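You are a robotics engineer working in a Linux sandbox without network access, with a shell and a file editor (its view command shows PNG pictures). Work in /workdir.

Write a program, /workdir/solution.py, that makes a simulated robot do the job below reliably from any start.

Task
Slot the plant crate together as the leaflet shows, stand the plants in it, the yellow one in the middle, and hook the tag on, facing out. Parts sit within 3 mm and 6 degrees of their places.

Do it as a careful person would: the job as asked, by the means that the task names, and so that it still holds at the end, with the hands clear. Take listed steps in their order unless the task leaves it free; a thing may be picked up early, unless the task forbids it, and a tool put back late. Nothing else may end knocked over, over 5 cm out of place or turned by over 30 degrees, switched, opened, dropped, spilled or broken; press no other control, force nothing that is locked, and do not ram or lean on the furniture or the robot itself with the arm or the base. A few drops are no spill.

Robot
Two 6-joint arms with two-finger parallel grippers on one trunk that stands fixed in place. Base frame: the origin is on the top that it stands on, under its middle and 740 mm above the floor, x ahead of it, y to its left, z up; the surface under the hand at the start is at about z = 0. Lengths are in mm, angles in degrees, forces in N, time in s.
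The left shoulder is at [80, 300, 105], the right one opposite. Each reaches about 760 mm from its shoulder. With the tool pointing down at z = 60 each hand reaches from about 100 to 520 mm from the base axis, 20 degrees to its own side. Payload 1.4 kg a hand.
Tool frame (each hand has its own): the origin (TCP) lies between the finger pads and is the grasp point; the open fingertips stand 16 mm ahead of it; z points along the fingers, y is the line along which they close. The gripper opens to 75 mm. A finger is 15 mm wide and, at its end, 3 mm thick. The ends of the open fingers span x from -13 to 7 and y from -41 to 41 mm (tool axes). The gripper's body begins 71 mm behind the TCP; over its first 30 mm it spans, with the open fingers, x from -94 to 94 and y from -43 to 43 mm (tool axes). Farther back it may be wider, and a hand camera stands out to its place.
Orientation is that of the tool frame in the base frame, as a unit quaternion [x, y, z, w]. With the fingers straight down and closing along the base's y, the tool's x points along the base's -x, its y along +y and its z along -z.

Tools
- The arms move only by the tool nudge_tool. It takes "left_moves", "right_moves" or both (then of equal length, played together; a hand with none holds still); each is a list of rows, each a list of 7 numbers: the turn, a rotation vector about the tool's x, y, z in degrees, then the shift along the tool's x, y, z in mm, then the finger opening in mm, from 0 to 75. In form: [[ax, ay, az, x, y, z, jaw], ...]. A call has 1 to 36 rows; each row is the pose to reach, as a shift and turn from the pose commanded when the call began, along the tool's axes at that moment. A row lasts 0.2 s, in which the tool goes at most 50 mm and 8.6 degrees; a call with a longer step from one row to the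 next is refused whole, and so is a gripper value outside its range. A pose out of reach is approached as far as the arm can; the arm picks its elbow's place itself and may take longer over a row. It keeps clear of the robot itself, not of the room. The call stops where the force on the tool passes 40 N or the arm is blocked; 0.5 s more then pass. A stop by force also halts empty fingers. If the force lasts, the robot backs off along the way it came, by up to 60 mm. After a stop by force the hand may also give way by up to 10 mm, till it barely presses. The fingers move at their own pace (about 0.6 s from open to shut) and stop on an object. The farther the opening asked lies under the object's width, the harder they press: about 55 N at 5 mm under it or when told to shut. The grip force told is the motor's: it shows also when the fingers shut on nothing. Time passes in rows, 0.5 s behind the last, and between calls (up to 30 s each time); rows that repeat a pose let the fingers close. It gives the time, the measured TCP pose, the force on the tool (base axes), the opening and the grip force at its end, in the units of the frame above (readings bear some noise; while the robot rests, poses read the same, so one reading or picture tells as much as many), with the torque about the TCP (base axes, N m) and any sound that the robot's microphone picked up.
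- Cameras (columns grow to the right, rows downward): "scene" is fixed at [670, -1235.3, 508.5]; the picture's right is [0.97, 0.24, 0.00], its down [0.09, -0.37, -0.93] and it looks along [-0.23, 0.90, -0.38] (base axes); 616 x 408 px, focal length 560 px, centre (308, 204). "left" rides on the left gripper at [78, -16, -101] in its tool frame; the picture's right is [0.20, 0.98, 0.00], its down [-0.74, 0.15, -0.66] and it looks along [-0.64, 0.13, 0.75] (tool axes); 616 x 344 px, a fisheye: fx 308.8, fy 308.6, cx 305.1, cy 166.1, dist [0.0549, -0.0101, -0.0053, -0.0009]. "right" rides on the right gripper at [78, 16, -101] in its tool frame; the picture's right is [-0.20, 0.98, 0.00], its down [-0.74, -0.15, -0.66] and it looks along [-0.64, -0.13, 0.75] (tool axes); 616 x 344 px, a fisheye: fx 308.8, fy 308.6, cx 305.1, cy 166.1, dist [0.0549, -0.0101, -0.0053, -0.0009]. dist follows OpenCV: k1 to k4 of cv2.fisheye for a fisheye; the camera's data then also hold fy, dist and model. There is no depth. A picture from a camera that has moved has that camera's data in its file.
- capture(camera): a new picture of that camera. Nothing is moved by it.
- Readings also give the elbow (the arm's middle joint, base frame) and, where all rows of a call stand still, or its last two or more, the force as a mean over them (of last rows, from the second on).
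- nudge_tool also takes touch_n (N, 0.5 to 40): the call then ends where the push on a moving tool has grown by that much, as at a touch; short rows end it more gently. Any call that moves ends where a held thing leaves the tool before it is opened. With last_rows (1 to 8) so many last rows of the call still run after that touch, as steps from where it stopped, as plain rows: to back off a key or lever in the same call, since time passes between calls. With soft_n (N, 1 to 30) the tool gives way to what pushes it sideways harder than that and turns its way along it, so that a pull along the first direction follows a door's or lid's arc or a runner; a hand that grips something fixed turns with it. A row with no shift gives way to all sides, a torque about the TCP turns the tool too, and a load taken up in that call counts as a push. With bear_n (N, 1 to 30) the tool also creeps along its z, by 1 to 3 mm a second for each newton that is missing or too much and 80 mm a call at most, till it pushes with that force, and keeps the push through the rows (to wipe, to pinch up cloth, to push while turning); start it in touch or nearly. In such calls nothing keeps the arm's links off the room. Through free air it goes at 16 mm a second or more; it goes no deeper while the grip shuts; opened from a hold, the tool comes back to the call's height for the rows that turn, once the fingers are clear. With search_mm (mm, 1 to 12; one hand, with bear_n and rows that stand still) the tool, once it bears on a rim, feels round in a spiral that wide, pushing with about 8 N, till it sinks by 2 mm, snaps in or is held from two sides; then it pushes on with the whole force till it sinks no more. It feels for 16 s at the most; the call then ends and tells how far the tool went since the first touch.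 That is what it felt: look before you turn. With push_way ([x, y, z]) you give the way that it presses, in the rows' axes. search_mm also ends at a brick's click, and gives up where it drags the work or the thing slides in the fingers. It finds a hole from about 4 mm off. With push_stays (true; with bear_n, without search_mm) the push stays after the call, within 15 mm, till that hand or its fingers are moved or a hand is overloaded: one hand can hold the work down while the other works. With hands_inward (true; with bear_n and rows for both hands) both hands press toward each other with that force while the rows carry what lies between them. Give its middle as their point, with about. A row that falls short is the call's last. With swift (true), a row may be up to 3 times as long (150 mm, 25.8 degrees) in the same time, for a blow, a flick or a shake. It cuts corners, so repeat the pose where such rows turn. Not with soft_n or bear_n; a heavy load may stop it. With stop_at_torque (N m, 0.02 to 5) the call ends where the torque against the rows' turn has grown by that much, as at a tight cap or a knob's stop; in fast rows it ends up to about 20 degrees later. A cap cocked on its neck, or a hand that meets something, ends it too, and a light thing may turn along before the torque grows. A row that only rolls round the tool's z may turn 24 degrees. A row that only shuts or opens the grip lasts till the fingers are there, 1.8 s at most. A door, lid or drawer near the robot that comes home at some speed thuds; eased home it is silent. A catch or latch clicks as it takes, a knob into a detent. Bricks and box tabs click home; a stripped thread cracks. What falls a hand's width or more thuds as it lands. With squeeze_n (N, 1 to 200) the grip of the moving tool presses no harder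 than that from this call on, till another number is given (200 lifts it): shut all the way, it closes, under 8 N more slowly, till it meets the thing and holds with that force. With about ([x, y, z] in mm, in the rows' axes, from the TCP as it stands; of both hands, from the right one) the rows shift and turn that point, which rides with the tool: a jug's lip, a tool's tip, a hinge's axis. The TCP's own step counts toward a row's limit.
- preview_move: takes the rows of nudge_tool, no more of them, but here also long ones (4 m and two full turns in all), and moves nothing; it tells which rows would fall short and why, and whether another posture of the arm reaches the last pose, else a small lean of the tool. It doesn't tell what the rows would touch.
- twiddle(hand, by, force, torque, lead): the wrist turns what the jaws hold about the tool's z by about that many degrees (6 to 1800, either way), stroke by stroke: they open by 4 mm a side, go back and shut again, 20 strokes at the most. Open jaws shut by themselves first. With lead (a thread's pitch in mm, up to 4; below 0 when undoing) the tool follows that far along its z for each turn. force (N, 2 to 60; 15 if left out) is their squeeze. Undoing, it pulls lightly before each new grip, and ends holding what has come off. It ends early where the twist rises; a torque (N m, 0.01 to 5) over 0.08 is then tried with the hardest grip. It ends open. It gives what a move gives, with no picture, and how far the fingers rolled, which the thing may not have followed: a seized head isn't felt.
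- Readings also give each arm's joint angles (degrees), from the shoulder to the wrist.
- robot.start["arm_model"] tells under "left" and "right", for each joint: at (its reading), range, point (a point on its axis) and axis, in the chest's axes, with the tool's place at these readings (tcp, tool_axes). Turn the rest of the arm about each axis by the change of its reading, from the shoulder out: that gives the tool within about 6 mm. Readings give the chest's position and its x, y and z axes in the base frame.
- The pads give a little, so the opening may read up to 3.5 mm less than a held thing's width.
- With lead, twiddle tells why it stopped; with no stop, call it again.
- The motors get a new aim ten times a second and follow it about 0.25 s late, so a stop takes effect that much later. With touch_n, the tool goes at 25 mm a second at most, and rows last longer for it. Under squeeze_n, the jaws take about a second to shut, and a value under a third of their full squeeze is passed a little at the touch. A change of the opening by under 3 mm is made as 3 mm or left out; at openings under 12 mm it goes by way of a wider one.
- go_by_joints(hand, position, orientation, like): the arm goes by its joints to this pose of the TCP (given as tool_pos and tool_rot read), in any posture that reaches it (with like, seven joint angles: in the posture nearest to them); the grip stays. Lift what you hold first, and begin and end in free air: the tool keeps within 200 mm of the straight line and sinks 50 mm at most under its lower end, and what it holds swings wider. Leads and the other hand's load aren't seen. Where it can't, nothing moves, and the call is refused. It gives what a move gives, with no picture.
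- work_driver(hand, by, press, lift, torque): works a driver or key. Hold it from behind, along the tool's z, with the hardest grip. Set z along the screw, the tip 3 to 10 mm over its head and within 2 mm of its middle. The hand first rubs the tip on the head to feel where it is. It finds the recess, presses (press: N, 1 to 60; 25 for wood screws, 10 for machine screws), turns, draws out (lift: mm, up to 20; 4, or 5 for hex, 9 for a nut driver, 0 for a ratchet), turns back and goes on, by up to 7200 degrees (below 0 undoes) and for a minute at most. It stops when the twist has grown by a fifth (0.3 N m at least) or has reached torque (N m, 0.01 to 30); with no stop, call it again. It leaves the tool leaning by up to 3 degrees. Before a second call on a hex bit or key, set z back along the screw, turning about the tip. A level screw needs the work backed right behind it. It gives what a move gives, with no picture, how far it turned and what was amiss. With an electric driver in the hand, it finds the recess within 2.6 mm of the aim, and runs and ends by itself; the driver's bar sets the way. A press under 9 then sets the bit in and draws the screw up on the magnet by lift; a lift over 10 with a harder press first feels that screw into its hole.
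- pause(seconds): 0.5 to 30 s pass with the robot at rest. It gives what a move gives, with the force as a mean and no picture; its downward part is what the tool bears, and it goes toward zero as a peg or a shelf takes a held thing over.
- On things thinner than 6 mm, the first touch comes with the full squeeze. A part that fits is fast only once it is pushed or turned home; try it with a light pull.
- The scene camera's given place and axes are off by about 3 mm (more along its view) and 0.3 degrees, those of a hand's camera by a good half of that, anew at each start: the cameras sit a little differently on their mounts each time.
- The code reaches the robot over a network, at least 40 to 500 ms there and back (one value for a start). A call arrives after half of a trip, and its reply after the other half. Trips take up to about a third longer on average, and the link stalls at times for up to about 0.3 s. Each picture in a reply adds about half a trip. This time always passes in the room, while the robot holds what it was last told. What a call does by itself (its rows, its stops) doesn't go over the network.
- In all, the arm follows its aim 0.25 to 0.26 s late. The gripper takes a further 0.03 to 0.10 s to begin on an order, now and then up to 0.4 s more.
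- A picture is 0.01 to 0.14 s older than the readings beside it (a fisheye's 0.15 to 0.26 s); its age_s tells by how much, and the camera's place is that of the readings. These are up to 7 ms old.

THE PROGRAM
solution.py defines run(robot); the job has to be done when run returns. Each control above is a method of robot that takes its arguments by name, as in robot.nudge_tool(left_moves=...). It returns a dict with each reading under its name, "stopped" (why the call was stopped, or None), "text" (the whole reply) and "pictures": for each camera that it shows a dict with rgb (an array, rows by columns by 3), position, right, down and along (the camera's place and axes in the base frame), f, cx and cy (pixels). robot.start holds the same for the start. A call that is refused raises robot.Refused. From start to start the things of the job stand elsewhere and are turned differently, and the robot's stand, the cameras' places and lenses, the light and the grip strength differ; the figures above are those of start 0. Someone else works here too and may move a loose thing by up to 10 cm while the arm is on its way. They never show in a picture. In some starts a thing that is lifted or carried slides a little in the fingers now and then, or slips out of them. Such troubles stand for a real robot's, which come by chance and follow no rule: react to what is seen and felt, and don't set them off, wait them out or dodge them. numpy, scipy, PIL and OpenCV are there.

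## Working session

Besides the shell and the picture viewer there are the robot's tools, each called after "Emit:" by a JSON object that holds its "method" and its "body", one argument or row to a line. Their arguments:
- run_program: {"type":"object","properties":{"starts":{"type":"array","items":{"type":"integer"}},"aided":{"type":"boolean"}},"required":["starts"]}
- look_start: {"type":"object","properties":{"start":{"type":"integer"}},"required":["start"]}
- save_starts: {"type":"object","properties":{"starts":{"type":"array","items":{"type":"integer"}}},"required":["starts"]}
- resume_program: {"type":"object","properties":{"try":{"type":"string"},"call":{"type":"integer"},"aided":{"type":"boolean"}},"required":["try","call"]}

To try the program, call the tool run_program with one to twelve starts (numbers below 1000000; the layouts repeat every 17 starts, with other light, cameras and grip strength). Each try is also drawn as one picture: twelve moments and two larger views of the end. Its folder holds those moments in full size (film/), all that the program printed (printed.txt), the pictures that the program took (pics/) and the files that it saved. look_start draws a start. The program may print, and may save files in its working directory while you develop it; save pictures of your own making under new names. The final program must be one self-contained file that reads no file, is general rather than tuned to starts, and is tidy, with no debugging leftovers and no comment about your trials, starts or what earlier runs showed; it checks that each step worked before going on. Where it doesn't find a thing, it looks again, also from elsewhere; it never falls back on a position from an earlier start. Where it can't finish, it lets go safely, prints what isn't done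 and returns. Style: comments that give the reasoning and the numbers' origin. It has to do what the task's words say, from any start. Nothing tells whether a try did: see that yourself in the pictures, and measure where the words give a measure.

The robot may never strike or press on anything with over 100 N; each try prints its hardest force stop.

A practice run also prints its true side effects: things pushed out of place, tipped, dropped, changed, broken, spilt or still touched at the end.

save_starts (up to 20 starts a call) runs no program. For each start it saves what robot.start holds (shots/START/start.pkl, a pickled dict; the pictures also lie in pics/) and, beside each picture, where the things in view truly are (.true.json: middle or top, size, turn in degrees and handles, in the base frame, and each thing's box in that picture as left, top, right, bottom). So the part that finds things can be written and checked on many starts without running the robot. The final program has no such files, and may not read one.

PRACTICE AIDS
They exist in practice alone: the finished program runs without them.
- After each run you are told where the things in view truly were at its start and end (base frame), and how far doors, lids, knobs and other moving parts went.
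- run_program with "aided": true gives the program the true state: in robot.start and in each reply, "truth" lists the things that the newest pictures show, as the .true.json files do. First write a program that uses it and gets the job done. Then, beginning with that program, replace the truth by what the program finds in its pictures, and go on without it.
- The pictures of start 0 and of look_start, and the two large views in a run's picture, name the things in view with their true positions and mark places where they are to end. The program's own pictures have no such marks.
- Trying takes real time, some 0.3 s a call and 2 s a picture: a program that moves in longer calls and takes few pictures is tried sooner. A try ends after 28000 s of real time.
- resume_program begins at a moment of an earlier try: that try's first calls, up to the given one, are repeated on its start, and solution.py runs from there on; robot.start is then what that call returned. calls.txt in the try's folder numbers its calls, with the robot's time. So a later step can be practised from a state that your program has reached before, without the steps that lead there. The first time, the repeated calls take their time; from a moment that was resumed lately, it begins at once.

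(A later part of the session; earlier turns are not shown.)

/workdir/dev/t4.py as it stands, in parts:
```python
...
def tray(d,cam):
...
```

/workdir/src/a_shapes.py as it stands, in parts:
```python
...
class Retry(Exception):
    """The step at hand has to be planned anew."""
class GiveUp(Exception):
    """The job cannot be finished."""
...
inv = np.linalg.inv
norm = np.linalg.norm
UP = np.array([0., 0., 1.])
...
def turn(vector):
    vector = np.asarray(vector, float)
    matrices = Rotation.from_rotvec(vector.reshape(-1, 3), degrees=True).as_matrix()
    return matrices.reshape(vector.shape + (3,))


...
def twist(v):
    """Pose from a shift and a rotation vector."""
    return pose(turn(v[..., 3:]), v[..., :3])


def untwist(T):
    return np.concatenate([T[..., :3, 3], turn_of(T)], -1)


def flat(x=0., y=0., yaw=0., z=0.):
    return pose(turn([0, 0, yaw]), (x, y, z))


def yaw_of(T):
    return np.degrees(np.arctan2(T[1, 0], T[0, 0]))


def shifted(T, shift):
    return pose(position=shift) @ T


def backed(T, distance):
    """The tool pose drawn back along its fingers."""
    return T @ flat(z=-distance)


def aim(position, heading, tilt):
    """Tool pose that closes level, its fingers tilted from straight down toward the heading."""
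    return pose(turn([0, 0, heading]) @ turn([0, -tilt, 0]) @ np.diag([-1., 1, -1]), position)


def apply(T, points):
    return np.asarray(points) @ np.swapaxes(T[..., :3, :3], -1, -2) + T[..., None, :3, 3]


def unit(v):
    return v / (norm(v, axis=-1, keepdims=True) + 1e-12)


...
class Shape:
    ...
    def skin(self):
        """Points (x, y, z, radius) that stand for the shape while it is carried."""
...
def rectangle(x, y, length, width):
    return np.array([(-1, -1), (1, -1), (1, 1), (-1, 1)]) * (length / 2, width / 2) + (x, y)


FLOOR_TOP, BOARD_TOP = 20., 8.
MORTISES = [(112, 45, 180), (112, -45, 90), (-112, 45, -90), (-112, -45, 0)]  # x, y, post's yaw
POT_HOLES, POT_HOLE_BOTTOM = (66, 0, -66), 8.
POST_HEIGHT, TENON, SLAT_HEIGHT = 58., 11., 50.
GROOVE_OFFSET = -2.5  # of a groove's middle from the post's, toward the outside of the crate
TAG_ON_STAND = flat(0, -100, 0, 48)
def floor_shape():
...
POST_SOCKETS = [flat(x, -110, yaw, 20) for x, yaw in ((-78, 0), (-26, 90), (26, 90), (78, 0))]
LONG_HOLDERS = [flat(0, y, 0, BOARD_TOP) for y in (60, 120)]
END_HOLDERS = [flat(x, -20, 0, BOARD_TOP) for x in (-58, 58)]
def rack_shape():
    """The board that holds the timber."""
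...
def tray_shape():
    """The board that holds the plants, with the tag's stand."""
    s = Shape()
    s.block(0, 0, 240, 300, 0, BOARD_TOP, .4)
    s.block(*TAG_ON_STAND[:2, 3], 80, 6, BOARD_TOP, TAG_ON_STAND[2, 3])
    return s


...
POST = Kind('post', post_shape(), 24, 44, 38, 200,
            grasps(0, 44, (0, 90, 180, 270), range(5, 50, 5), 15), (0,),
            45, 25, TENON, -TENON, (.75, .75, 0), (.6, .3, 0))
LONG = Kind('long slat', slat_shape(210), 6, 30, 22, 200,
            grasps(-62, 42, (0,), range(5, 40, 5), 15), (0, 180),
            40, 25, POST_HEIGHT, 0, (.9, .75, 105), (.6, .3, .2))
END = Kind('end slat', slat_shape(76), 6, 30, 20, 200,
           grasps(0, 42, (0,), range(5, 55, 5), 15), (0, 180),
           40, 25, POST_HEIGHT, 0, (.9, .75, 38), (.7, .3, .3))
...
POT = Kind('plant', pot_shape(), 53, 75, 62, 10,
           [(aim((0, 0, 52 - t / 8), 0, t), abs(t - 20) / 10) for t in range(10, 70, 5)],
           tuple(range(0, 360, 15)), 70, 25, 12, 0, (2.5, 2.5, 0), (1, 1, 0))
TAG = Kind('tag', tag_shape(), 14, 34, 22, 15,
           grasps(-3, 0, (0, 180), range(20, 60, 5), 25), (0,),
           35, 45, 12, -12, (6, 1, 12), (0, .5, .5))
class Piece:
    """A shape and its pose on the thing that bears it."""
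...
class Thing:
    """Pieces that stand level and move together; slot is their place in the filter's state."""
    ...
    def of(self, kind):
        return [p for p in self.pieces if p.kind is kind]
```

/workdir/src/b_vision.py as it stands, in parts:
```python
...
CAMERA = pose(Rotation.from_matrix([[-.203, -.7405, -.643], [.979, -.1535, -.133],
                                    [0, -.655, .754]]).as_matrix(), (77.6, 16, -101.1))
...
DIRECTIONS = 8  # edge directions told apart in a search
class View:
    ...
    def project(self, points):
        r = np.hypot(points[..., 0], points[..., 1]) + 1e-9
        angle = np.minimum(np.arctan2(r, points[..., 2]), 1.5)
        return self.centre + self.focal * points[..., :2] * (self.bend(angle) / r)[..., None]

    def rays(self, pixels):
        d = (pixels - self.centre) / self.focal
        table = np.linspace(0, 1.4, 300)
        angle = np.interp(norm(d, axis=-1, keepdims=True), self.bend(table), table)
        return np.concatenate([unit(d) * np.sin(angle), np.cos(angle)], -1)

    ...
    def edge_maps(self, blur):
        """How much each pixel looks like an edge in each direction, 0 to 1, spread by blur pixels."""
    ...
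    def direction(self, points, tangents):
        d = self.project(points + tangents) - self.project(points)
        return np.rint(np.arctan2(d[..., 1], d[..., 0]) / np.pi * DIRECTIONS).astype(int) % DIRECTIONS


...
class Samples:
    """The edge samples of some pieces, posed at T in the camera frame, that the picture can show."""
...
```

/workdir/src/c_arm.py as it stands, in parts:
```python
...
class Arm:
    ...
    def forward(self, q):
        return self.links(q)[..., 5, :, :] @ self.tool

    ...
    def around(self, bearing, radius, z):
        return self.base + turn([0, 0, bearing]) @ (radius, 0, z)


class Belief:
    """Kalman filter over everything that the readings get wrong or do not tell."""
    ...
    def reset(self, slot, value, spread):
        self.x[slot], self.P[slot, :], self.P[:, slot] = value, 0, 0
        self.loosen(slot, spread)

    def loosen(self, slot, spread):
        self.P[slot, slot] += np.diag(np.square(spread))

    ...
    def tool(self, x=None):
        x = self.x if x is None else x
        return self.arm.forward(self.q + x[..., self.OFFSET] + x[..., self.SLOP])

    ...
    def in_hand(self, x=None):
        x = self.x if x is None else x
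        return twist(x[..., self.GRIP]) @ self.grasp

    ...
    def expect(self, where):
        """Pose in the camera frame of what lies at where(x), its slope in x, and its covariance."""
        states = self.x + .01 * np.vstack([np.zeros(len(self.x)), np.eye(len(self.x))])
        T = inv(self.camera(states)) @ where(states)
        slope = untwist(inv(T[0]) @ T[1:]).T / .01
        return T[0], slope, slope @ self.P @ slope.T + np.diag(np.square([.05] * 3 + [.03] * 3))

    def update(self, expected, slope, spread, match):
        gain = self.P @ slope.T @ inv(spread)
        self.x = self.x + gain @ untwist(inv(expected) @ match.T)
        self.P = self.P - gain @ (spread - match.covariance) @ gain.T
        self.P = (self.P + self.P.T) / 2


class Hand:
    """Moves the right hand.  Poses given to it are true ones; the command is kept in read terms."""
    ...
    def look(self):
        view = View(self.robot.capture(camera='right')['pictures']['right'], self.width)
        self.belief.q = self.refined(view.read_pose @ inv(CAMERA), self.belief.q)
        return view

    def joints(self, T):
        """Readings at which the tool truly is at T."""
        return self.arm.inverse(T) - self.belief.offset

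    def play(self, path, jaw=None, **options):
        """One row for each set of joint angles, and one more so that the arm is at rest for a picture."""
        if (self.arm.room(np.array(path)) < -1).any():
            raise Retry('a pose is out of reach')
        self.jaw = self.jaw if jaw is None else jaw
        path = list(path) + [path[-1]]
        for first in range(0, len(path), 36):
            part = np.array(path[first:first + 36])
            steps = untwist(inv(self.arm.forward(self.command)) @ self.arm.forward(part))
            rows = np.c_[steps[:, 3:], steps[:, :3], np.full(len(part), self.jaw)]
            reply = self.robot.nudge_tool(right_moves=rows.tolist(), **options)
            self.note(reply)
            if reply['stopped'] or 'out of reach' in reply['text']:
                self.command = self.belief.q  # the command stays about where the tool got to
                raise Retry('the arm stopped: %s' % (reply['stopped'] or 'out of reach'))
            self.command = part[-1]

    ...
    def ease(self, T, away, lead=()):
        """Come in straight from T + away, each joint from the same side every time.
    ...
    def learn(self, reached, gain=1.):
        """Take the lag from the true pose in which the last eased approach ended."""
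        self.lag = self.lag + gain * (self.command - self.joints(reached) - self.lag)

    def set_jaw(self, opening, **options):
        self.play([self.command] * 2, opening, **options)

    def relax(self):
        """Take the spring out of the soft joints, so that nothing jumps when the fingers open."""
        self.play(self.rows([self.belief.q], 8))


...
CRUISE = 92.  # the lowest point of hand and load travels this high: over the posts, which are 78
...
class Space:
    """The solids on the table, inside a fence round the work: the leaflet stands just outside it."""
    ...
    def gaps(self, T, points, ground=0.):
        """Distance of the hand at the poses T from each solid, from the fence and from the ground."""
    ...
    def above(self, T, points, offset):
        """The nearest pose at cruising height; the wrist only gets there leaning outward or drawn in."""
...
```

```bash
cd /workdir/src; cat > d_search.py <<'E'

# ---------------------------------------------------------------- finding things

def level_camera(belief, shots):
    """Joint offsets from a sweep: both sight lines to a feature share a plane with the camera's way."""
    sift, matcher = cv2.SIFT_create(700), cv2.BFMatcher()
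    features = [sift.detectAndCompute(cv2.cvtColor(v.rgb, cv2.COLOR_RGB2GRAY), v.free) for v, _ in shots]
    pairs = []
    for i, ((keys_a, a), (keys_b, b)) in enumerate(zip(features, features[1:])):
        if len(keys_a) > 10 and len(keys_b) > 10:
            good = [m for m, n in matcher.knnMatch(a, b, k=2) if m.distance < .7 * n.distance]
            if len(good) > 10:
                pairs.append((i, shots[i][0].rays(np.array([keys_a[m.queryIdx].pt for m in good])),
                              shots[i + 1][0].rays(np.array([keys_b[m.trainIdx].pt for m in good]))))
    q = np.array([q for _, q in shots])
    mean, spread = belief.offset.copy(), np.sqrt(np.diag(belief.P)[belief.OFFSET])

    def misses(offset):
        C = belief.arm.forward(q + offset) @ CAMERA
        result = [(offset - mean) / spread]
        for i, a, b in pairs:
            way, a, b = C[i + 1, :3, 3] - C[i, :3, 3], a @ C[i, :3, :3].T, b @ C[i + 1, :3, :3].T
            angle = np.degrees((unit(np.cross(way, a)) * b).sum(1))
            # False matches are capped, and a pair counts as 3 readings good to 0.1 degrees,
            # because all its features share the noise of the joint readings.
            result.append(.4 * np.arctan(angle / .4) / .1 * np.sqrt(3 / len(a)))
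        return np.concatenate(result)

    result = least_squares(misses, mean)
    belief.reset(belief.OFFSET, result.x, np.full(6, .15))
    belief.P[belief.OFFSET, belief.OFFSET] += inv(result.jac.T @ result.jac)


class Plan:
    """Pictures laid over each other on a grid, as seen from above at a chosen height."""
    STEP = 4.

    def __init__(self, shots, centre, reach):
        self.shots = shots
        ticks = np.arange(-reach, reach + 1, self.STEP)
        self.grid = np.stack(np.meshgrid(centre[0] + ticks, centre[1] + ticks, [0.], indexing='ij'), -1)[:, :, 0]

    def layer(self, z, read, unseen):
        """Mean over the pictures of read(view, camera rotation, points, row, column)."""
        total, count = .2 * unseen, .2
        for view, camera in self.shots:
            points = apply(inv(camera), self.grid + z * UP).astype(np.float32)
            row, column, shows = view.cells(view.project(points))
            weight = shows * np.minimum(1, (300 / norm(points, axis=-1)) ** 2)  # near pictures are sharper
            total, count = total + weight * read(view, camera[:3, :3], points, row, column), count + weight
        return (total / count).astype(np.float32)

    def edges(self, z):
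        angles = np.arange(DIRECTIONS) * np.pi / DIRECTIONS
        tangents = np.c_[np.cos(angles), np.sin(angles), 0 * angles]
        return self.layer(z, lambda view, R, points, row, column: view.edge_maps(1)[
            view.direction(points, (tangents @ R)[:, None, None].astype(np.float32)), row, column], .1)

    def colour(self, z, mask):
        return self.layer(z, lambda view, R, points, row, column: cv2.GaussianBlur(
            mask(*np.moveaxis(view.image, -1, 0)).astype(np.float32), (0, 0), 2)[row, column], .3)

    def peaks(self, score, count):
        """Grid cells of the highest scores, 20 mm apart at least."""
        score = score.copy()
        for _ in range(count):
            cell = np.unravel_index(score.argmax(), score.shape)
            yield cell
            score[norm(self.grid - self.grid[cell], axis=-1) < 20] = -np.inf

    def outlines(self, pieces):
        """Likely x, y, yaw of the pieces, by sliding their upper edges over the grid at every turn."""
        rows = []
        for piece in pieces:
            shape = piece.shape
            points, tangents = apply(piece.at, shape.points), shape.tangents @ piece.at[:3, :3].T
            upper = (np.abs(tangents[:, 2]) < .1) & (shape.points[:, 2] > shape.points[:, 2].min() + 1)
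            if not shape.is_round:
                rows.append(np.c_[points, np.arctan2(tangents[:, 1], tangents[:, 0]), shape.weight][upper])
        rows = np.vstack(rows)
        total = np.cumsum(np.sqrt(rows[:, 4]))
        x, y, z, angle, _ = rows[np.searchsorted(total, np.linspace(0, total[-1] * .999, 220))].T
        z = 2 * np.rint(z / 2)
        pad, size = int(np.hypot(x, y).max() / self.STEP) + 2, len(self.grid)
        layers = {h: np.pad(self.edges(h), ((0, 0), (pad, pad), (pad, pad)), constant_values=.1)
                  for h in np.unique(z)}
        best, best_yaw = np.zeros((size, size)), np.zeros((size, size))
        for yaw in range(-180, 180, 3):
            cells = np.rint(apply(flat(yaw=yaw), np.c_[x, y, z]) / self.STEP).astype(int) + pad
            directions = np.rint((angle + np.radians(yaw)) / np.pi * DIRECTIONS).astype(int) % DIRECTIONS
            score = np.zeros((size, size), np.float32)
            for (i, j, _), h, d in zip(cells, z, directions):
                score += layers[h][d, i:i + size, j:j + size]
            best_yaw[score > best] = yaw
            best = np.maximum(best, score)
        return [(*self.grid[cell][:2], best_yaw[cell]) for cell in self.peaks(best, 5)]

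    def plants(self, blossom):
        """Likely places of plants: blossom 80 mm over the table with terracotta under it."""
        score = self.colour(80, blossom) * (self.colour(20, terracotta) + .1) * (self.colour(45, terracotta) + .1)
        score = cv2.GaussianBlur(score, (0, 0), 2)
        return [(*self.grid[cell][:2], 0) for cell in self.peaks(score, 10) if score[cell] > .05]


# Ratios of the channels, so that they hold in any light; pale wood has blue above half its green.
def pink(r, g, b):
    return (r > 2 * g) & (b > g) & (r > 1.3 * b) & (r > 30)


def yellow(r, g, b):
    return (b < .38 * g) & (g > .58 * r) & (r > g) & (r > 50)


def terracotta(r, g, b):
    return (g > .3 * r) & (g < .62 * r) & (b < .9 * g) & (r > 30)

E
cat > e_job.py <<'E'

# ---------------------------------------------------------------- the job

class Seat:
    """A place in the crate, and the piece that has been fitted there."""

    def __init__(self, kind, at, after=(), blossom=None):
        self.kind, self.at, self.after, self.blossom, self.piece = kind, at, after, blossom, None

    def home(self):
        """Where the piece belongs on the floor, given how the pieces that bear it really stand."""
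        if self.kind in (LONG, END):
            a, b = (seat.piece.at for seat in self.after)
            ends = []
            for post, other in (a, b), (b, a):
                bottoms = apply(post, [(5.9, GROOVE_OFFSET, POST_HEIGHT), (GROOVE_OFFSET, 5.9, POST_HEIGHT)])
                ends.append(bottoms[norm(bottoms - other[:3, 3], axis=1).argmin()])
            dx, dy, _ = ends[0] - ends[1]
            return flat(*np.mean(ends, 0)[:2], np.degrees(np.arctan2(dy, dx)), FLOOR_TOP)
        if self.kind is TAG:
            top = apply(self.after[0].piece.at, [(0, 0, SLAT_HEIGHT)])[0]
            return flat(0, top[1], 0, top[2])
        return self.at


def crate_seats():
    """In the leaflet's order; the crate's front is its -y side."""
    posts = [Seat(POST, flat(x, y, yaw, FLOOR_TOP)) for x, y, yaw in MORTISES]
    longs = [Seat(LONG, flat(0, y, 0, FLOOR_TOP), after) for y, after in ((47.5, posts[::2]), (-47.5, posts[1::2]))]
    ends = [Seat(END, flat(x, 0, 90, FLOOR_TOP), after) for x, after in ((114.5, posts[:2]), (-114.5, posts[2:]))]
    pots = [Seat(POT, flat(x, 0, 0, POT_HOLE_BOTTOM), blossom=pink if x else yellow) for x in POT_HOLES]
    return posts + longs + ends + pots + [Seat(TAG, flat(0, -47.5, 0, FLOOR_TOP + SLAT_HEIGHT), longs[1:])]


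class Job:
    # Survey rings: radius, height and tilt of the hand.  The first shows nearly all within reach.
    RINGS = (250, 180, 13), (330, 200, 22), (180, 140, 6)

    def __init__(self, robot):
        def pieces(kind, places):
            return [Piece(kind.shape, at, kind) for at in places]

        kit = [('crate floor', [Piece(floor_shape())]),
               ('timber board', [Piece(rack_shape())] + pieces(POST, POST_SOCKETS)
                + pieces(LONG, LONG_HOLDERS) + pieces(END, END_HOLDERS)),
               ('plant board', [Piece(tray_shape())] + pieces(TAG, [TAG_ON_STAND]))]
        kit += [(name + ' plant', pieces(POT, [np.eye(4)])) for name in ('pink', 'yellow', 'other pink')]
        self.things = [Thing(name, slice(Belief.THINGS + 3 * i, Belief.THINGS + 3 * i + 3), parts)
                       for i, (name, parts) in enumerate(kit)]
        self.floor, self.rack, self.tray, *self.plants = self.things
        self.blossom = {plant.pieces[0]: b for plant, b in zip(self.plants, (pink, yellow, pink))}
        self.seats = crate_seats()
        self.hand = Hand(robot, len(self.things))
        self.arm, self.belief = self.hand.arm, self.hand.belief
        self.held = None
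        self.rng = np.random.default_rng(0)

    # ------------------------------------------------------------ the map

    def bodies(self):
        return [(p, self.belief.place(t) @ p.at) for t in self.things if t.known for p in t.pieces]

    def space(self, *without):
        return Space(self.arm, self.bodies(), without)

    def in_the_way(self, camera, pieces):
        """All else that may hide the pieces, in that camera's frame."""
        bodies = self.bodies() + ([(self.held, self.belief.tool() @ self.belief.in_hand())] if self.held else [])
        return [(p.shape, inv(camera) @ T) for p, T in bodies if p not in pieces]

    def hand_skin(self, opening):
        if not self.held:
            return skin(opening)
        load = self.held.shape.skin()
        return skin(self.held.kind.width, np.c_[apply(self.belief.in_hand(), load[:, :3]), load[:, 3]])

    # ------------------------------------------------------------ moving

    def aimed(self):
        return self.arm.forward(self.hand.command + self.belief.offset)

    def route(self, start, end, opening, ground=0.):
        return self.space().route(start, end, self.hand_skin(opening), self.belief.offset, self.rng, ground)

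    def travel(self, T, opening=None):
        """Up to cruising height and over to the point of it that is nearest to T."""
        hand, offset = self.hand, self.belief.offset
        opening = hand.jaw if opening is None else opening
        space, points = self.space(), self.hand_skin(max(opening, hand.jaw))
        first, last = (hand.joints(space.above(P, points, offset)) for P in (self.aimed(), T))
        if norm(first - hand.command) > .5:
            hand.play(hand.rows(self.route(hand.command, first, hand.jaw), 20))
        hand.play(hand.rows(self.route(first, last, opening, CRUISE - 18)), None if self.held else opening)

    def approach(self, T, away):
        """From cruising height, or from near by, to T along the line from T + away."""
        start = self.hand.joints(shifted(T, away))
        if np.isnan(start).any():
            raise Retry('a pose is out of reach')
        self.hand.ease(T, away, self.route(self.hand.command, start, self.hand.jaw)[:-1])

    # ------------------------------------------------------------ looking

    def match(self, view, pieces, where):
        """Update the filter with the pieces that lie at where(x), if the picture shows them there."""
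        expected, slope, spread = self.belief.expect(where)
        match = track(view, pieces, expected, spread, self.in_the_way(self.belief.camera(), pieces), self.rng)
        jump = untwist(inv(expected) @ match.T)
        if match.share < .55 or jump @ inv(spread) @ jump > 80:
            return None
        self.belief.update(expected, slope, spread, match)
        return match

    def see(self, view, thing):
        self.belief.loosen(thing.slot, (.5, .5, .15))  # a loose thing creeps when it is touched
        return self.match(view, thing.pieces, lambda x: self.belief.place(thing, x))

    def see_held(self, view):
        """The pads fix the part sideways, but between them it can slide and swing."""
        kind = self.held.kind
        for slide in .5, 5:
            self.belief.loosen(Belief.GRIP, (slide, .03, slide, .03, slide, .03))
            if kind is POT:
                self.belief.loosen(Belief.GRIP, (0, .3, 0, .5, 0, .5))
            if self.match(view, [Piece(kind.shape)], lambda x: self.belief.tool(x) @ self.belief.in_hand(x)):
                return True
        return False

    def observe(self, thing):
        """Take a picture and bring the held part and the thing up to date."""
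        view = self.hand.look()
        if self.held:
            self.check_grip()
            piece, self.held = self.held, None
            self.held = piece
            self.see_held(view)
        if thing in self.plants:
            self.see(view, self.tray)
        if not self.see(view, thing):
            self.find_again(thing, view)
            raise Retry('the %s was not where it had been' % thing.name)
        return view

    def refit(self, view, thing, piece, spread):
        """Measure how one piece sits on its thing."""
        camera = self.belief.camera()
        frame = inv(camera) @ self.belief.place(thing)
        match = track(view, [Piece(piece.shape)], frame @ piece.at, np.diag(np.square(spread)),
                      self.in_the_way(camera, [piece]), self.rng)
        if match.share < .55:
            return False
        piece.at = inv(frame) @ match.T
        return True

    def sweep(self, ring, bearings):
        """Pictures from along a ring round the arm's base, with the joint readings of each."""
        radius, height, tilt = ring
        poses = [aim(self.arm.around(b, radius, height), b, tilt) for b in bearings]
        self.travel(poses[0], 75)
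        shots = []
        for T in poses:
            self.hand.play(self.hand.rows([self.hand.joints(T)]))
            shots.append((self.hand.look(), self.belief.q))
        return shots

    def locate(self, thing, shots, centre, reach):
        """Search the pictures for the thing, and put it on the map if its outline fits somewhere."""
        x = self.belief.x
        shots = [(view, self.arm.forward(q + self.belief.offset) @ CAMERA @ twist(x[Belief.MOUNT]))
                 for view, q in shots]
        plan, best = Plan(shots, centre, reach), (0, None, None)
        if thing in self.plants:
            taken = [T[:2, 3] for p, T in self.bodies() if p.kind is POT and p not in thing.pieces]
            guesses = [g for g in plan.plants(self.blossom[thing.pieces[0]])
                       if all(norm(g[:2] - t) > 45 for t in taken)][:3]
        else:
            guesses = plan.outlines(thing.pieces)
        spread = np.diag(np.square([9, 9, 2, .6, .6, 2]))
        for guess in guesses:
            z = self.ground_at(guess[:2]) if thing in self.plants else 0.
            place = flat(*guess, z)
            sights = [(view, camera, inv(camera) @ place, self.in_the_way(camera, thing.pieces))
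                      for view, camera in shots]
            sights.sort(key=lambda s: -Samples(s[0], thing.pieces, *s[2:]).weight.sum() / norm(s[2][:3, 3]))
            for view, camera, expected, others in sights[:2]:
                match = track(view, thing.pieces, expected, spread, others, self.rng)
                if match.seen > 35 and match.share > max(.55, best[0]):
                    best = match.share, camera @ match.T, z
        if best[0]:
            _, T, thing.z = best
            yaw = yaw_of(T)
            if thing is self.floor:  # the same both ways round: its front is the side the kit is laid out to
                front = yaw_of(self.belief.place(self.floor if thing.known else self.rack))
                if len(thing.pieces) < 12:
                    yaw = front + (yaw - front + 90) % 180 - 90
            self.belief.reset(thing.slot, (*T[:2, 3], yaw), (10, 10, 2))
            thing.known = True
        return bool(best[0])

    def ground_at(self, xy):
        local = np.abs(inv(self.belief.place(self.tray)) @ (*xy, 0, 1))
        return BOARD_TOP if self.tray.known and local[0] < 120 and local[1] < 150 else 0.

    def survey(self):
        bearings = np.arange(-60, 61, 15.)
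        if self.arm.bearing(self.aimed()[:3, 3]) > 0:
            bearings = bearings[::-1]
        shots = []
        for ring in self.RINGS:
            first = not shots
            shots += self.sweep(ring, bearings)
            if first:
                level_camera(self.belief, shots)
            for thing in self.rack, self.floor, self.tray, *self.plants:
                if not thing.known and (thing is self.rack or self.rack.known):
                    self.locate(thing, shots, self.arm.around(0, 350, 0), 520)
            if all(thing.known for thing in self.things):
                return
            bearings = bearings[::-1]
        raise GiveUp('not found: ' + ', '.join(t.name for t in self.things if not t.known))

    def find_again(self, thing, view):
        """Somebody may have moved it: search this picture, then new ones from farther and farther round."""
        centre = self.belief.place(thing)[:3, 3]
        if thing in self.plants and not self.see(view, self.tray):
            self.locate(self.tray, [(view, self.belief.q)], self.belief.place(self.tray)[:3, 3], 320)
        if self.locate(thing, [(view, self.belief.q)], centre, 320):
            return
        bearing, shots = self.arm.bearing(centre), []
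        rings = sorted(self.RINGS, key=lambda ring: abs(ring[0] + 120 - norm(centre - self.arm.base)))
        for ring, span in zip(rings, (15, 30, 60)):
            shots += self.sweep(ring, np.unique(np.clip(bearing + np.arange(-span, span + 1, 15), -75, 65)))
            if self.locate(thing, shots, centre, 320 + 3 * span):
                return
        raise GiveUp('the %s cannot be found' % thing.name)

    # ------------------------------------------------------------ choosing grasps

    def rate(self, kind, place, grasps, space, opening, lift):
        """Cost of each grasp on a part at that place, and the turn of the part that gives it."""
        turns = np.array([flat(yaw=yaw) for yaw in kind.yaws])
        T, offset = place @ turns[:, None] @ grasps, self.belief.offset
        cost = (space.cost(T, skin(opening), offset)
                + .5 * space.cost(backed(T, kind.run_in), skin(opening), offset)
                + .5 * space.cost(shifted(T, lift * UP), skin(kind.width), offset))
        return cost.min(0), turns[cost.argmin(0)]

    def rate_seat(self, seat, grasps):
        kind = seat.kind
        return self.rate(kind, self.belief.place(self.floor) @ seat.home(), grasps, self.space(),
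                         kind.release, kind.entry + 12)

    def open_seats(self, kind, piece=None):
        return [s for s in self.seats if s.kind is kind and not s.piece
                and (piece is None or s.blossom is self.blossom.get(piece))]

    def choose(self, kind):
        """The next piece, with the thing it is on, its turn and its grasp; the rest must stay feasible."""
        fitted = [s.piece for s in self.seats]
        sources = [(t, p) for t in self.things for p in t.of(kind) if p not in fitted]
        seats = self.open_seats(kind)
        grasps, extra = (np.array(column) for column in zip(*kind.grasps))
        takes = [self.rate(kind, self.belief.place(t) @ p.at, grasps, self.space(p), kind.opening, kind.lift)
                 for t, p in sources]
        puts = np.array([self.rate_seat(seat, grasps)[0] for seat in seats])
        if kind is POT:
            # Nearest first, as it stands in the way of the others.  One that is too far for a
            # grasp that also suits the crate is taken anyhow, and set down nearer first.
            for i in np.argsort([norm(self.belief.place(t)[:3, 3] - self.arm.base) for t, _ in sources]):
                suits = [seats.index(s) for s in self.open_seats(kind, sources[i][1])]
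                cost = takes[i][0] + extra + np.minimum(puts[suits[0]], 200)
                if np.isfinite(cost.min()):
                    return (*sources[i], takes[i][1][cost.argmin()], grasps[cost.argmin()])
            raise GiveUp('no plant is within reach')
        cost = np.array([take for take, _ in takes])[:, None] + puts + extra
        pairs = np.minimum(cost.min(2), 1000)
        order = min(itertools.permutations(range(len(sources)), len(seats)),
                    key=lambda order: pairs[order, range(len(seats))].sum())
        for j, i in enumerate(order):
            if pairs[i, j] < 1000:
                best = cost[i, j].argmin()
                return (*sources[i], takes[i][1][best], grasps[best])
        raise GiveUp('no grasp takes a %s to its place' % kind.name)

    # ------------------------------------------------------------ taking and putting

    def check_grip(self):
        if abs(self.hand.width - self.held.kind.width + 1) > 3.5:
            name, self.held = self.held.kind.name, None
            raise GiveUp('a %s has left the fingers' % name)

    def take(self, thing, piece, turned, grasp):
        kind, hand, belief = piece.kind, self.hand, self.belief

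        def target():
            return belief.place(thing) @ piece.at @ turned @ grasp

        self.travel(backed(target(), kind.run_in), kind.opening)
        before = target()
        self.observe(thing)
        if norm((target() - before)[:3, 3]) > 30:
            raise Retry('the %s is not where it seemed' % thing.name)
        for _ in range(4):
            self.approach(target(), -kind.run_in * target()[:3, 2])
            self.observe(thing)
            hand.learn(belief.tool())
            miss = untwist(inv(target()) @ belief.tool())
            if abs(miss[1]) < 1.2 and norm(miss[:3]) < 3:
                break
        hand.set_jaw(0, squeeze_n=kind.squeeze)
        hand.set_jaw(0)
        if abs(hand.width - kind.width + 1) > 3.5:
            hand.set_jaw(kind.opening)
            hand.slide(-kind.run_in * target()[:3, 2])
            raise Retry('the fingers did not close on the %s' % kind.name)
        # The pads square the part up; along them it sits as far off as the hand was.
        belief.grasp, self.held = inv(grasp), piece
        belief.reset(Belief.GRIP, (-miss[0], 0, -miss[2], 0, -miss[4], 0), (1.5, .15, 1.5, .25, 1, .25))
        thing.pieces.remove(piece)
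        belief.loosen(thing.slot, (2, 2, .5))
        hand.slide(kind.lift * UP)
        view = hand.look()
        self.check_grip()
        self.see_held(view)

    def let_go(self, thing):
        """Open where the held part stands and draw back; it now belongs to the thing."""
        hand, belief, piece = self.hand, self.belief, self.held
        piece.at = inv(belief.place(thing)) @ belief.tool() @ belief.in_hand()
        hand.relax()
        hand.set_jaw(piece.kind.release, squeeze_n=200)
        self.held = None
        thing.pieces.append(piece)
        hand.slide(-piece.kind.run_in * belief.tool()[:3, 2])
        return piece

    def put(self):
        kind, belief = self.held.kind, self.belief
        grasp = inv(belief.in_hand())[None]
        ratings = [(seat, *self.rate_seat(seat, grasp)) for seat in self.open_seats(kind, self.held)]
        if kind is POT:
            ratings = [r for r in ratings[:1] if r[1][0] < 200]
            if not ratings:
                return self.set_down_nearer()
        seat, cost, turns = min(ratings, key=lambda r: r[1][0])
        if np.isinf(cost[0]):
            raise GiveUp('the %s cannot be brought to its place' % kind.name)
        self.insert(seat, turns[0])
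        piece = self.let_go(self.floor)
        view = self.observe(self.floor)
        piece.at = seat.home() @ turns[0]
        self.refit(view, self.floor, piece, (1, 1, 1, 1, 1, 2.5))
        seat.piece = piece

    def insert(self, seat, turned):
        """Peck at the rim, lightly, till the part goes in; then press it home.

        Sliding about on the rim would only rock the posts.  So after each miss the hand
        rises, corrects what the picture showed, and comes down again.
        """
        kind, hand, belief = seat.kind, self.hand, self.belief
        foot = flat(z=kind.foot)

        def tool_for(x, y, yaw, height):
            return belief.place(self.floor) @ seat.home() @ turned @ flat(x, y, yaw, height) @ inv(belief.in_hand())

        def measure():
            """x, y, yaw and height of the part's foot against its home."""
            view = self.observe(self.floor)
            for bearer in seat.after:
                self.refit(view, self.floor, bearer.piece, (.4, .4, .2, .3, .3, 1.5))
            E = inv(belief.place(self.floor) @ seat.home() @ turned @ foot) @ belief.tool() @ belief.in_hand() @ foot
            return np.array([E[0, 3], E[1, 3], yaw_of(E), E[2, 3]])

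        def margin(error):
            """Positive where the part would go in."""
            across = np.abs(error[..., 1]) + kind.play[2] * np.abs(np.radians(error[..., 2]))
            return np.minimum(kind.play[0] - np.abs(error[..., 0]), kind.play[1] - across)

        hover = max(kind.entry + 6, 80 - seat.at[2, 3] if kind is POT else 0)
        self.travel(tool_for(0, 0, 0, hover + 14))
        measure()
        if kind is TAG:  # the plate hangs lower than the hook: bring it down well outside the slat
            self.approach(tool_for(0, -8, 0, hover + 14), 20 * UP)
        for _ in range(3):
            self.approach(tool_for(0, 0, 0, hover), 14 * UP)
            error = measure()
            hand.learn(belief.tool())
            if margin(error) > -2.5:
                break
        # What the camera may have got wrong, weighted by how well it explains the misses so far.
        biases = self.rng.normal(size=(600, 3)) * kind.doubt
        odds, wish = np.ones(len(biases)), np.zeros(3)
        for _ in range(14):
            hand.ease(tool_for(*wish, kind.entry - 6), (hover - kind.entry + 11) * UP)
            error = measure()
            if error[3] < kind.entry - 3:
                break
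            hand.learn(tool_for(*error[:3], kind.entry - 6), .8)
            odds *= np.clip(.5 - margin(error[:3] + biases) / .5, .15, 1)
            wish = -biases[(np.clip(.5 + margin(biases - biases[:, None]), 0, 1) @ odds).argmax()]
        else:
            raise Retry('the %s does not go in' % kind.name)
        # The arm gives about 0.6 N for each mm that the command lies beyond the seat.
        for beyond in 6, 8, 8, 8:
            hand.slide(-(error[3] + beyond) * UP, 6)
            error = measure()
            if error[3] < 1.5:
                return
        hand.relax()
        raise Retry('the %s does not go home' % kind.name)

    def set_down_nearer(self):
        """Stand the held plant where it can be taken again from above."""
        belief, piece = self.belief, self.held
        space, grasps = self.space(), np.array([inv(belief.in_hand()), POT.grasps[2][0]])
        best = np.inf, None
        for bearing, radius in itertools.product(range(-60, 20, 5), range(440, 580, 30)):
            xy = self.arm.around(bearing, radius, 0)[:2]
            grounds = {self.ground_at(xy + d) for d in rectangle(0, 0, 60, 60)}
            place = flat(*xy, 0, max(grounds))
            if len(grounds) == 1 and space.gaps(place, POT.shape.skin() + (0, 0, 25, 0)).min() > 22:
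                cost, turns = self.rate(POT, place, grasps, space, POT.opening, 25)
                total = cost.sum() + norm(place[:3, 3] - belief.tool()[:3, 3]) / 50
                if total < best[0]:
                    best = total, place @ turns[0]
        if best[1] is None:
            raise GiveUp('there is no room to set the plant down')
        place = best[1]
        self.travel(shifted(place, 25 * UP) @ inv(belief.in_hand()))
        view = self.hand.look()
        self.check_grip()
        self.see_held(view)
        self.see(view, self.tray)
        self.approach(shifted(place, -5 * UP) @ inv(belief.in_hand()), 30 * UP)
        plant = next(p for p in self.plants if not p.pieces)
        plant.z, plant.known = place[2, 3], True
        belief.reset(plant.slot, (*(belief.tool() @ belief.in_hand())[:2, 3], 0), (4, 4, 1))
        self.let_go(plant).at = np.eye(4)

    # ------------------------------------------------------------ the whole

    def do(self):
        self.survey()
        for kind in POST, LONG, END, POT, TAG:
            troubles = 0
            while self.open_seats(kind):
                try:
                    if not self.held:
                        self.take(*self.choose(kind))
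                    self.put()
                except Retry as why:
                    troubles += 1
                    print('Trying again:', why)
                    if troubles > 8:
                        raise GiveUp(why)
        self.travel(aim(self.arm.around(-30, 250, 180), -30, 13), 75)


def run(robot):
    job = Job(robot)
    try:
        job.do()
        print('The crate is built, planted and tagged.')
    except (GiveUp, Retry) as why:
        print('Stopped:', why)
E
cat > ../dev/build.sh <<'E'
cd /workdir; cat src/a_shapes.py src/b_vision.py src/c_arm.py src/d_search.py src/e_job.py > dev/crate.py
E
cat > ../dev/harness.py <<'E'
import sys,pickle,time,traceback,numpy as np,zlib
sys.path.insert(0,'/workdir/dev')
import crate as C
np.set_printoptions(precision=1,suppress=True,linewidth=220)
class Rec:
    def __init__(s,robot): s.r=robot; s.start=robot.start; s.log=[('start',{},robot.start)]; s.Refused=robot.Refused; s.t=0
    def __getattr__(s,n):
        def f(**k):
            r=getattr(s.r,n)(**k); s.log.append((n,k,r)); s.t=r.get('time',s.t); return r
        return f
class Play:
    class Refused(Exception): pass
    def __init__(s,log): s.all=log; s.start=log[0][2]; s.log=log[:1]; s.t=0
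    def __getattr__(s,n):
        def f(**k):
            if len(s.log)>=len(s.all): raise EOFError
            e=s.all[len(s.log)]; assert e[0]==n,(len(s.log),n,e[0]); s.log.append(e); s.t=e[2].get('time',s.t); return e[2]
        return f
R=None; J=None
def P(*a): print('[%d]'%(len(R.log)-1),*a)
def wrap(cls,name,after=None,before=None):
    f=getattr(cls,name)
    def g(s,*a,**k):
        if before: before(s,*a,**k)
        r=f(s,*a,**k)
        if after: after(s,r,*a,**k)
        return r
    setattr(cls,name,g)
last={}
_track=C.track
def track(view,pieces,expected,spread,others,rng):
    m=_track(view,pieces,expected,spread,others,rng); last.update(m=m,view=view,jump=C.untwist(C.inv(expected)@m.T),spread=spread); return m
C.track=track
def ms():
    m=last['m']; j=last['jump']; return 'n%d %.2f d%.0f'%(m.seen,m.share,j@C.inv(last['spread'])@j)
def hook():
    def init(s,r,*a):
        global J; J=s
    wrap(C.Job,'__init__',init)
    wrap(C.Job,'see',lambda s,r,v,t:P('  see',t.name,ms(),s.belief.x[t.slot],'off',s.belief.offset,'' if r else 'FAIL'))
    wrap(C.Job,'see_held',lambda s,r,v:P('  held',ms(),s.belief.x[18:24],'mount',s.belief.x[12:15],'w',s.hand.width,'' if r else 'FAIL'))
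    wrap(C.Job,'refit',lambda s,r,v,t,p,sp:P('  refit',p.kind.name,ms(),C.untwist(p.at),'' if r else 'FAIL'))
    wrap(C.Job,'locate',lambda s,r,t,*a:P('locate',t.name,r,s.belief.x[t.slot],t.z,'off',s.belief.offset))
    def tilt(T): return 'tilt %.0f'%np.degrees(np.arccos(-T[2,2]))
    wrap(C.Job,'take',before=lambda s,t,p,y,g:P('TAKE',p.kind.name,t.name,p.at[:2,3],'heading %.0f'%C.yaw_of(p.at@y@g@np.diag([-1.,1,-1,1])),tilt(g),'t',R.t,'cpu %.0f'%time.process_time()))
    wrap(C.Job,'insert',before=lambda s,seat,y:P('INSERT',seat.kind.name,seat.at[:2,3],'turn %.0f'%C.yaw_of(y)),after=lambda s,r,seat,y:P('HOME'))
    wrap(C.Job,'set_down_nearer',before=lambda s:P('STAGE'))
    wrap(C.Hand,'learn',lambda s,r,*a:P('  lag',np.round(s.lag*10)))
    def prof(fr,ev,arg):
        if ev=='return' and fr.f_code.co_name=='measure' and arg is not None: P(' ERR',np.round(arg,2).tolist(),'F',R.log[-2][2].get('right_contact_force'))
    sys.setprofile(prof)
def run(robot,live=True):
    global R; R=Rec(robot) if live else robot; hook()
    try: C.run(R)
    except EOFError: pass
    except Exception: traceback.print_exc(file=sys.stdout)
    finally:
        sys.setprofile(None); P('end t',R.t,'cpu %.0f'%time.process_time())
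        if live:
            import cv2
            for n,k,r in R.log:
                for p in r.get('pictures',{}).values(): p['rgb']=cv2.imencode('.png',np.ascontiguousarray(p['rgb']))[1]
            pickle.dump(R.log,open('log.pkl','wb'))
def load(d):
    import cv2
    L=pickle.load(open('/workdir/runs/%s/log.pkl'%d,'rb'))
    for n,k,r in L:
        for p in r.get('pictures',{}).values(): p['rgb']=cv2.imdecode(p['rgb'],1)
    return L
if __name__=='__main__': run(Play(load(sys.argv[1])),False)
E
cat > ../solution.py <<'E'
import sys; sys.path.insert(0,'/workdir/dev')
from harness import run
E
cd ..; python3 - <<'E'
import re
s=open('src/e_job.py').read()
s=s.replace("""            piece, self.held = self.held, None
            self.held = piece
""","")
s=s.replace("""            if self.match(view, [Piece(kind.shape)], lambda x: self.belief.tool(x) @ self.belief.in_hand(x)):""","""            if self.match(view, [self.held], lambda x: self.belief.tool(x) @ self.belief.in_hand(x)):""")
s=s.replace("""        belief.grasp, self.held = inv(grasp), piece
""","""        belief.grasp, self.held, piece.at = inv(grasp), piece, np.eye(4)
""")
s=s.replace("""            hand.slide(-kind.run_in * target()[:3, 2])
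            raise""","""            hand.slide(-kind.run_in * belief.tool()[:3, 2])
            raise""")
open('src/e_job.py','w').write(s)
s=open('src/a_shapes.py').read()
s=s.replace("aim((0, 0, 52 - t / 8), 0, t)","aim((-3, 0, 55 - t / 7), 0, t)")
open('src/a_shapes.py','w').write(s)
E
sh dev/build.sh; python3 -c "
import sys; sys.path.insert(0,'dev'); import crate"; df -h /workdir | tail -1; du -sh runs
```

```text
/dev/vda        252G  1.8G   80G   3% /
303M	runs
```

```bash
cd /workdir && ls && wc -l src/*.py dev/harness.py && cat solution.py && cat dev/build.sh && cat dev/harness.py
```

```text
dev
pics
runs
shots
solution.py
src
start0
v
  310 src/a_shapes.py
  218 src/b_vision.py
  327 src/c_arm.py
  116 src/d_search.py
  464 src/e_job.py
   70 dev/harness.py
 1505 total
import sys; sys.path.insert(0,'/workdir/dev')
from harness import run
cd /workdir; cat src/a_shapes.py src/b_vision.py src/c_arm.py src/d_search.py src/e_job.py > dev/crate.py
import sys,pickle,time,traceback,numpy as np,zlib
sys.path.insert(0,'/workdir/dev')
import crate as C
np.set_printoptions(precision=1,suppress=True,linewidth=220)
class Rec:
    def __init__(s,robot): s.r=robot; s.start=robot.start; s.log=[('start',{},robot.start)]; s.Refused=robot.Refused; s.t=0
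    def __getattr__(s,n):
        def f(**k):
            r=getattr(s.r,n)(**k); s.log.append((n,k,r)); s.t=r.get('time',s.t); return r
        return f
class Play:
    class Refused(Exception): pass
    def __init__(s,log): s.all=log; s.start=log[0][2]; s.log=log[:1]; s.t=0
    def __getattr__(s,n):
        def f(**k):
            if len(s.log)>=len(s.all): raise EOFError
            e=s.all[len(s.log)]; assert e[0]==n,(len(s.log),n,e[0]); s.log.append(e); s.t=e[2].get('time',s.t); return e[2]
        return f
R=None; J=None
def P(*a): print('[%d]'%(len(R.log)-1),*a)
def wrap(cls,name,after=None,before=None):
    f=getattr(cls,name)
    def g(s,*a,**k):
        if before: before(s,*a,**k)
        r=f(s,*a,**k)
        if after: after(s,r,*a,**k)
        return r
    setattr(cls,name,g)
last={}
_track=C.track
def track(view,pieces,expected,spread,others,rng):
    m=_track(view,pieces,expected,spread,others,rng); last.update(m=m,view=view,jump=C.untwist(C.inv(expected)@m.T),spread=spread); return m
C.track=track
def ms():
    m=last['m']; j=last['jump']; return 'n%d %.2f d%.0f'%(m.seen,m.share,j@C.inv(last['spread'])@j)
def hook():
    def init(s,r,*a):
        global J; J=s
    wrap(C.Job,'__init__',init)
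    wrap(C.Job,'see',lambda s,r,v,t:P('  see',t.name,ms(),s.belief.x[t.slot],'off',s.belief.offset,'' if r else 'FAIL'))
    wrap(C.Job,'see_held',lambda s,r,v:P('  held',ms(),s.belief.x[18:24],'mount',s.belief.x[12:15],'w',s.hand.width,'' if r else 'FAIL'))
    wrap(C.Job,'refit',lambda s,r,v,t,p,sp:P('  refit',p.kind.name,ms(),C.untwist(p.at),'' if r else 'FAIL'))
    wrap(C.Job,'locate',lambda s,r,t,*a:P('locate',t.name,r,s.belief.x[t.slot],t.z,'off',s.belief.offset))
    def tilt(T): return 'tilt %.0f'%np.degrees(np.arccos(-T[2,2]))
    wrap(C.Job,'take',before=lambda s,t,p,y,g:P('TAKE',p.kind.name,t.name,p.at[:2,3],'heading %.0f'%C.yaw_of(p.at@y@g@np.diag([-1.,1,-1,1])),tilt(g),'t',R.t,'cpu %.0f'%time.process_time()))
    wrap(C.Job,'insert',before=lambda s,seat,y:P('INSERT',seat.kind.name,seat.at[:2,3],'turn %.0f'%C.yaw_of(y)),after=lambda s,r,seat,y:P('HOME'))
    wrap(C.Job,'set_down_nearer',before=lambda s:P('STAGE'))
    wrap(C.Hand,'learn',lambda s,r,*a:P('  lag',np.round(s.lag*10)))
    def prof(fr,ev,arg):
        if ev=='return' and fr.f_code.co_name=='measure' and arg is not None: P(' ERR',np.round(arg,2).tolist(),'F',R.log[-2][2].get('right_contact_force'))
    sys.setprofile(prof)
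def run(robot,live=True):
    global R; R=Rec(robot) if live else robot; hook()
    try: C.run(R)
    except EOFError: pass
    except Exception: traceback.print_exc(file=sys.stdout)
    finally:
        sys.setprofile(None); P('end t',R.t,'cpu %.0f'%time.process_time())
        if live:
            import cv2
            for n,k,r in R.log:
                for p in r.get('pictures',{}).values(): p['rgb']=cv2.imencode('.png',np.ascontiguousarray(p['rgb']))[1]
            pickle.dump(R.log,open('log.pkl','wb'))
def load(d):
    import cv2
    L=pickle.load(open('/workdir/runs/%s/log.pkl'%d,'rb'))
    for n,k,r in L:
        for p in r.get('pictures',{}).values(): p['rgb']=cv2.imdecode(p['rgb'],1)
    return L
if __name__=='__main__': run(Play(load(sys.argv[1])),False)
```

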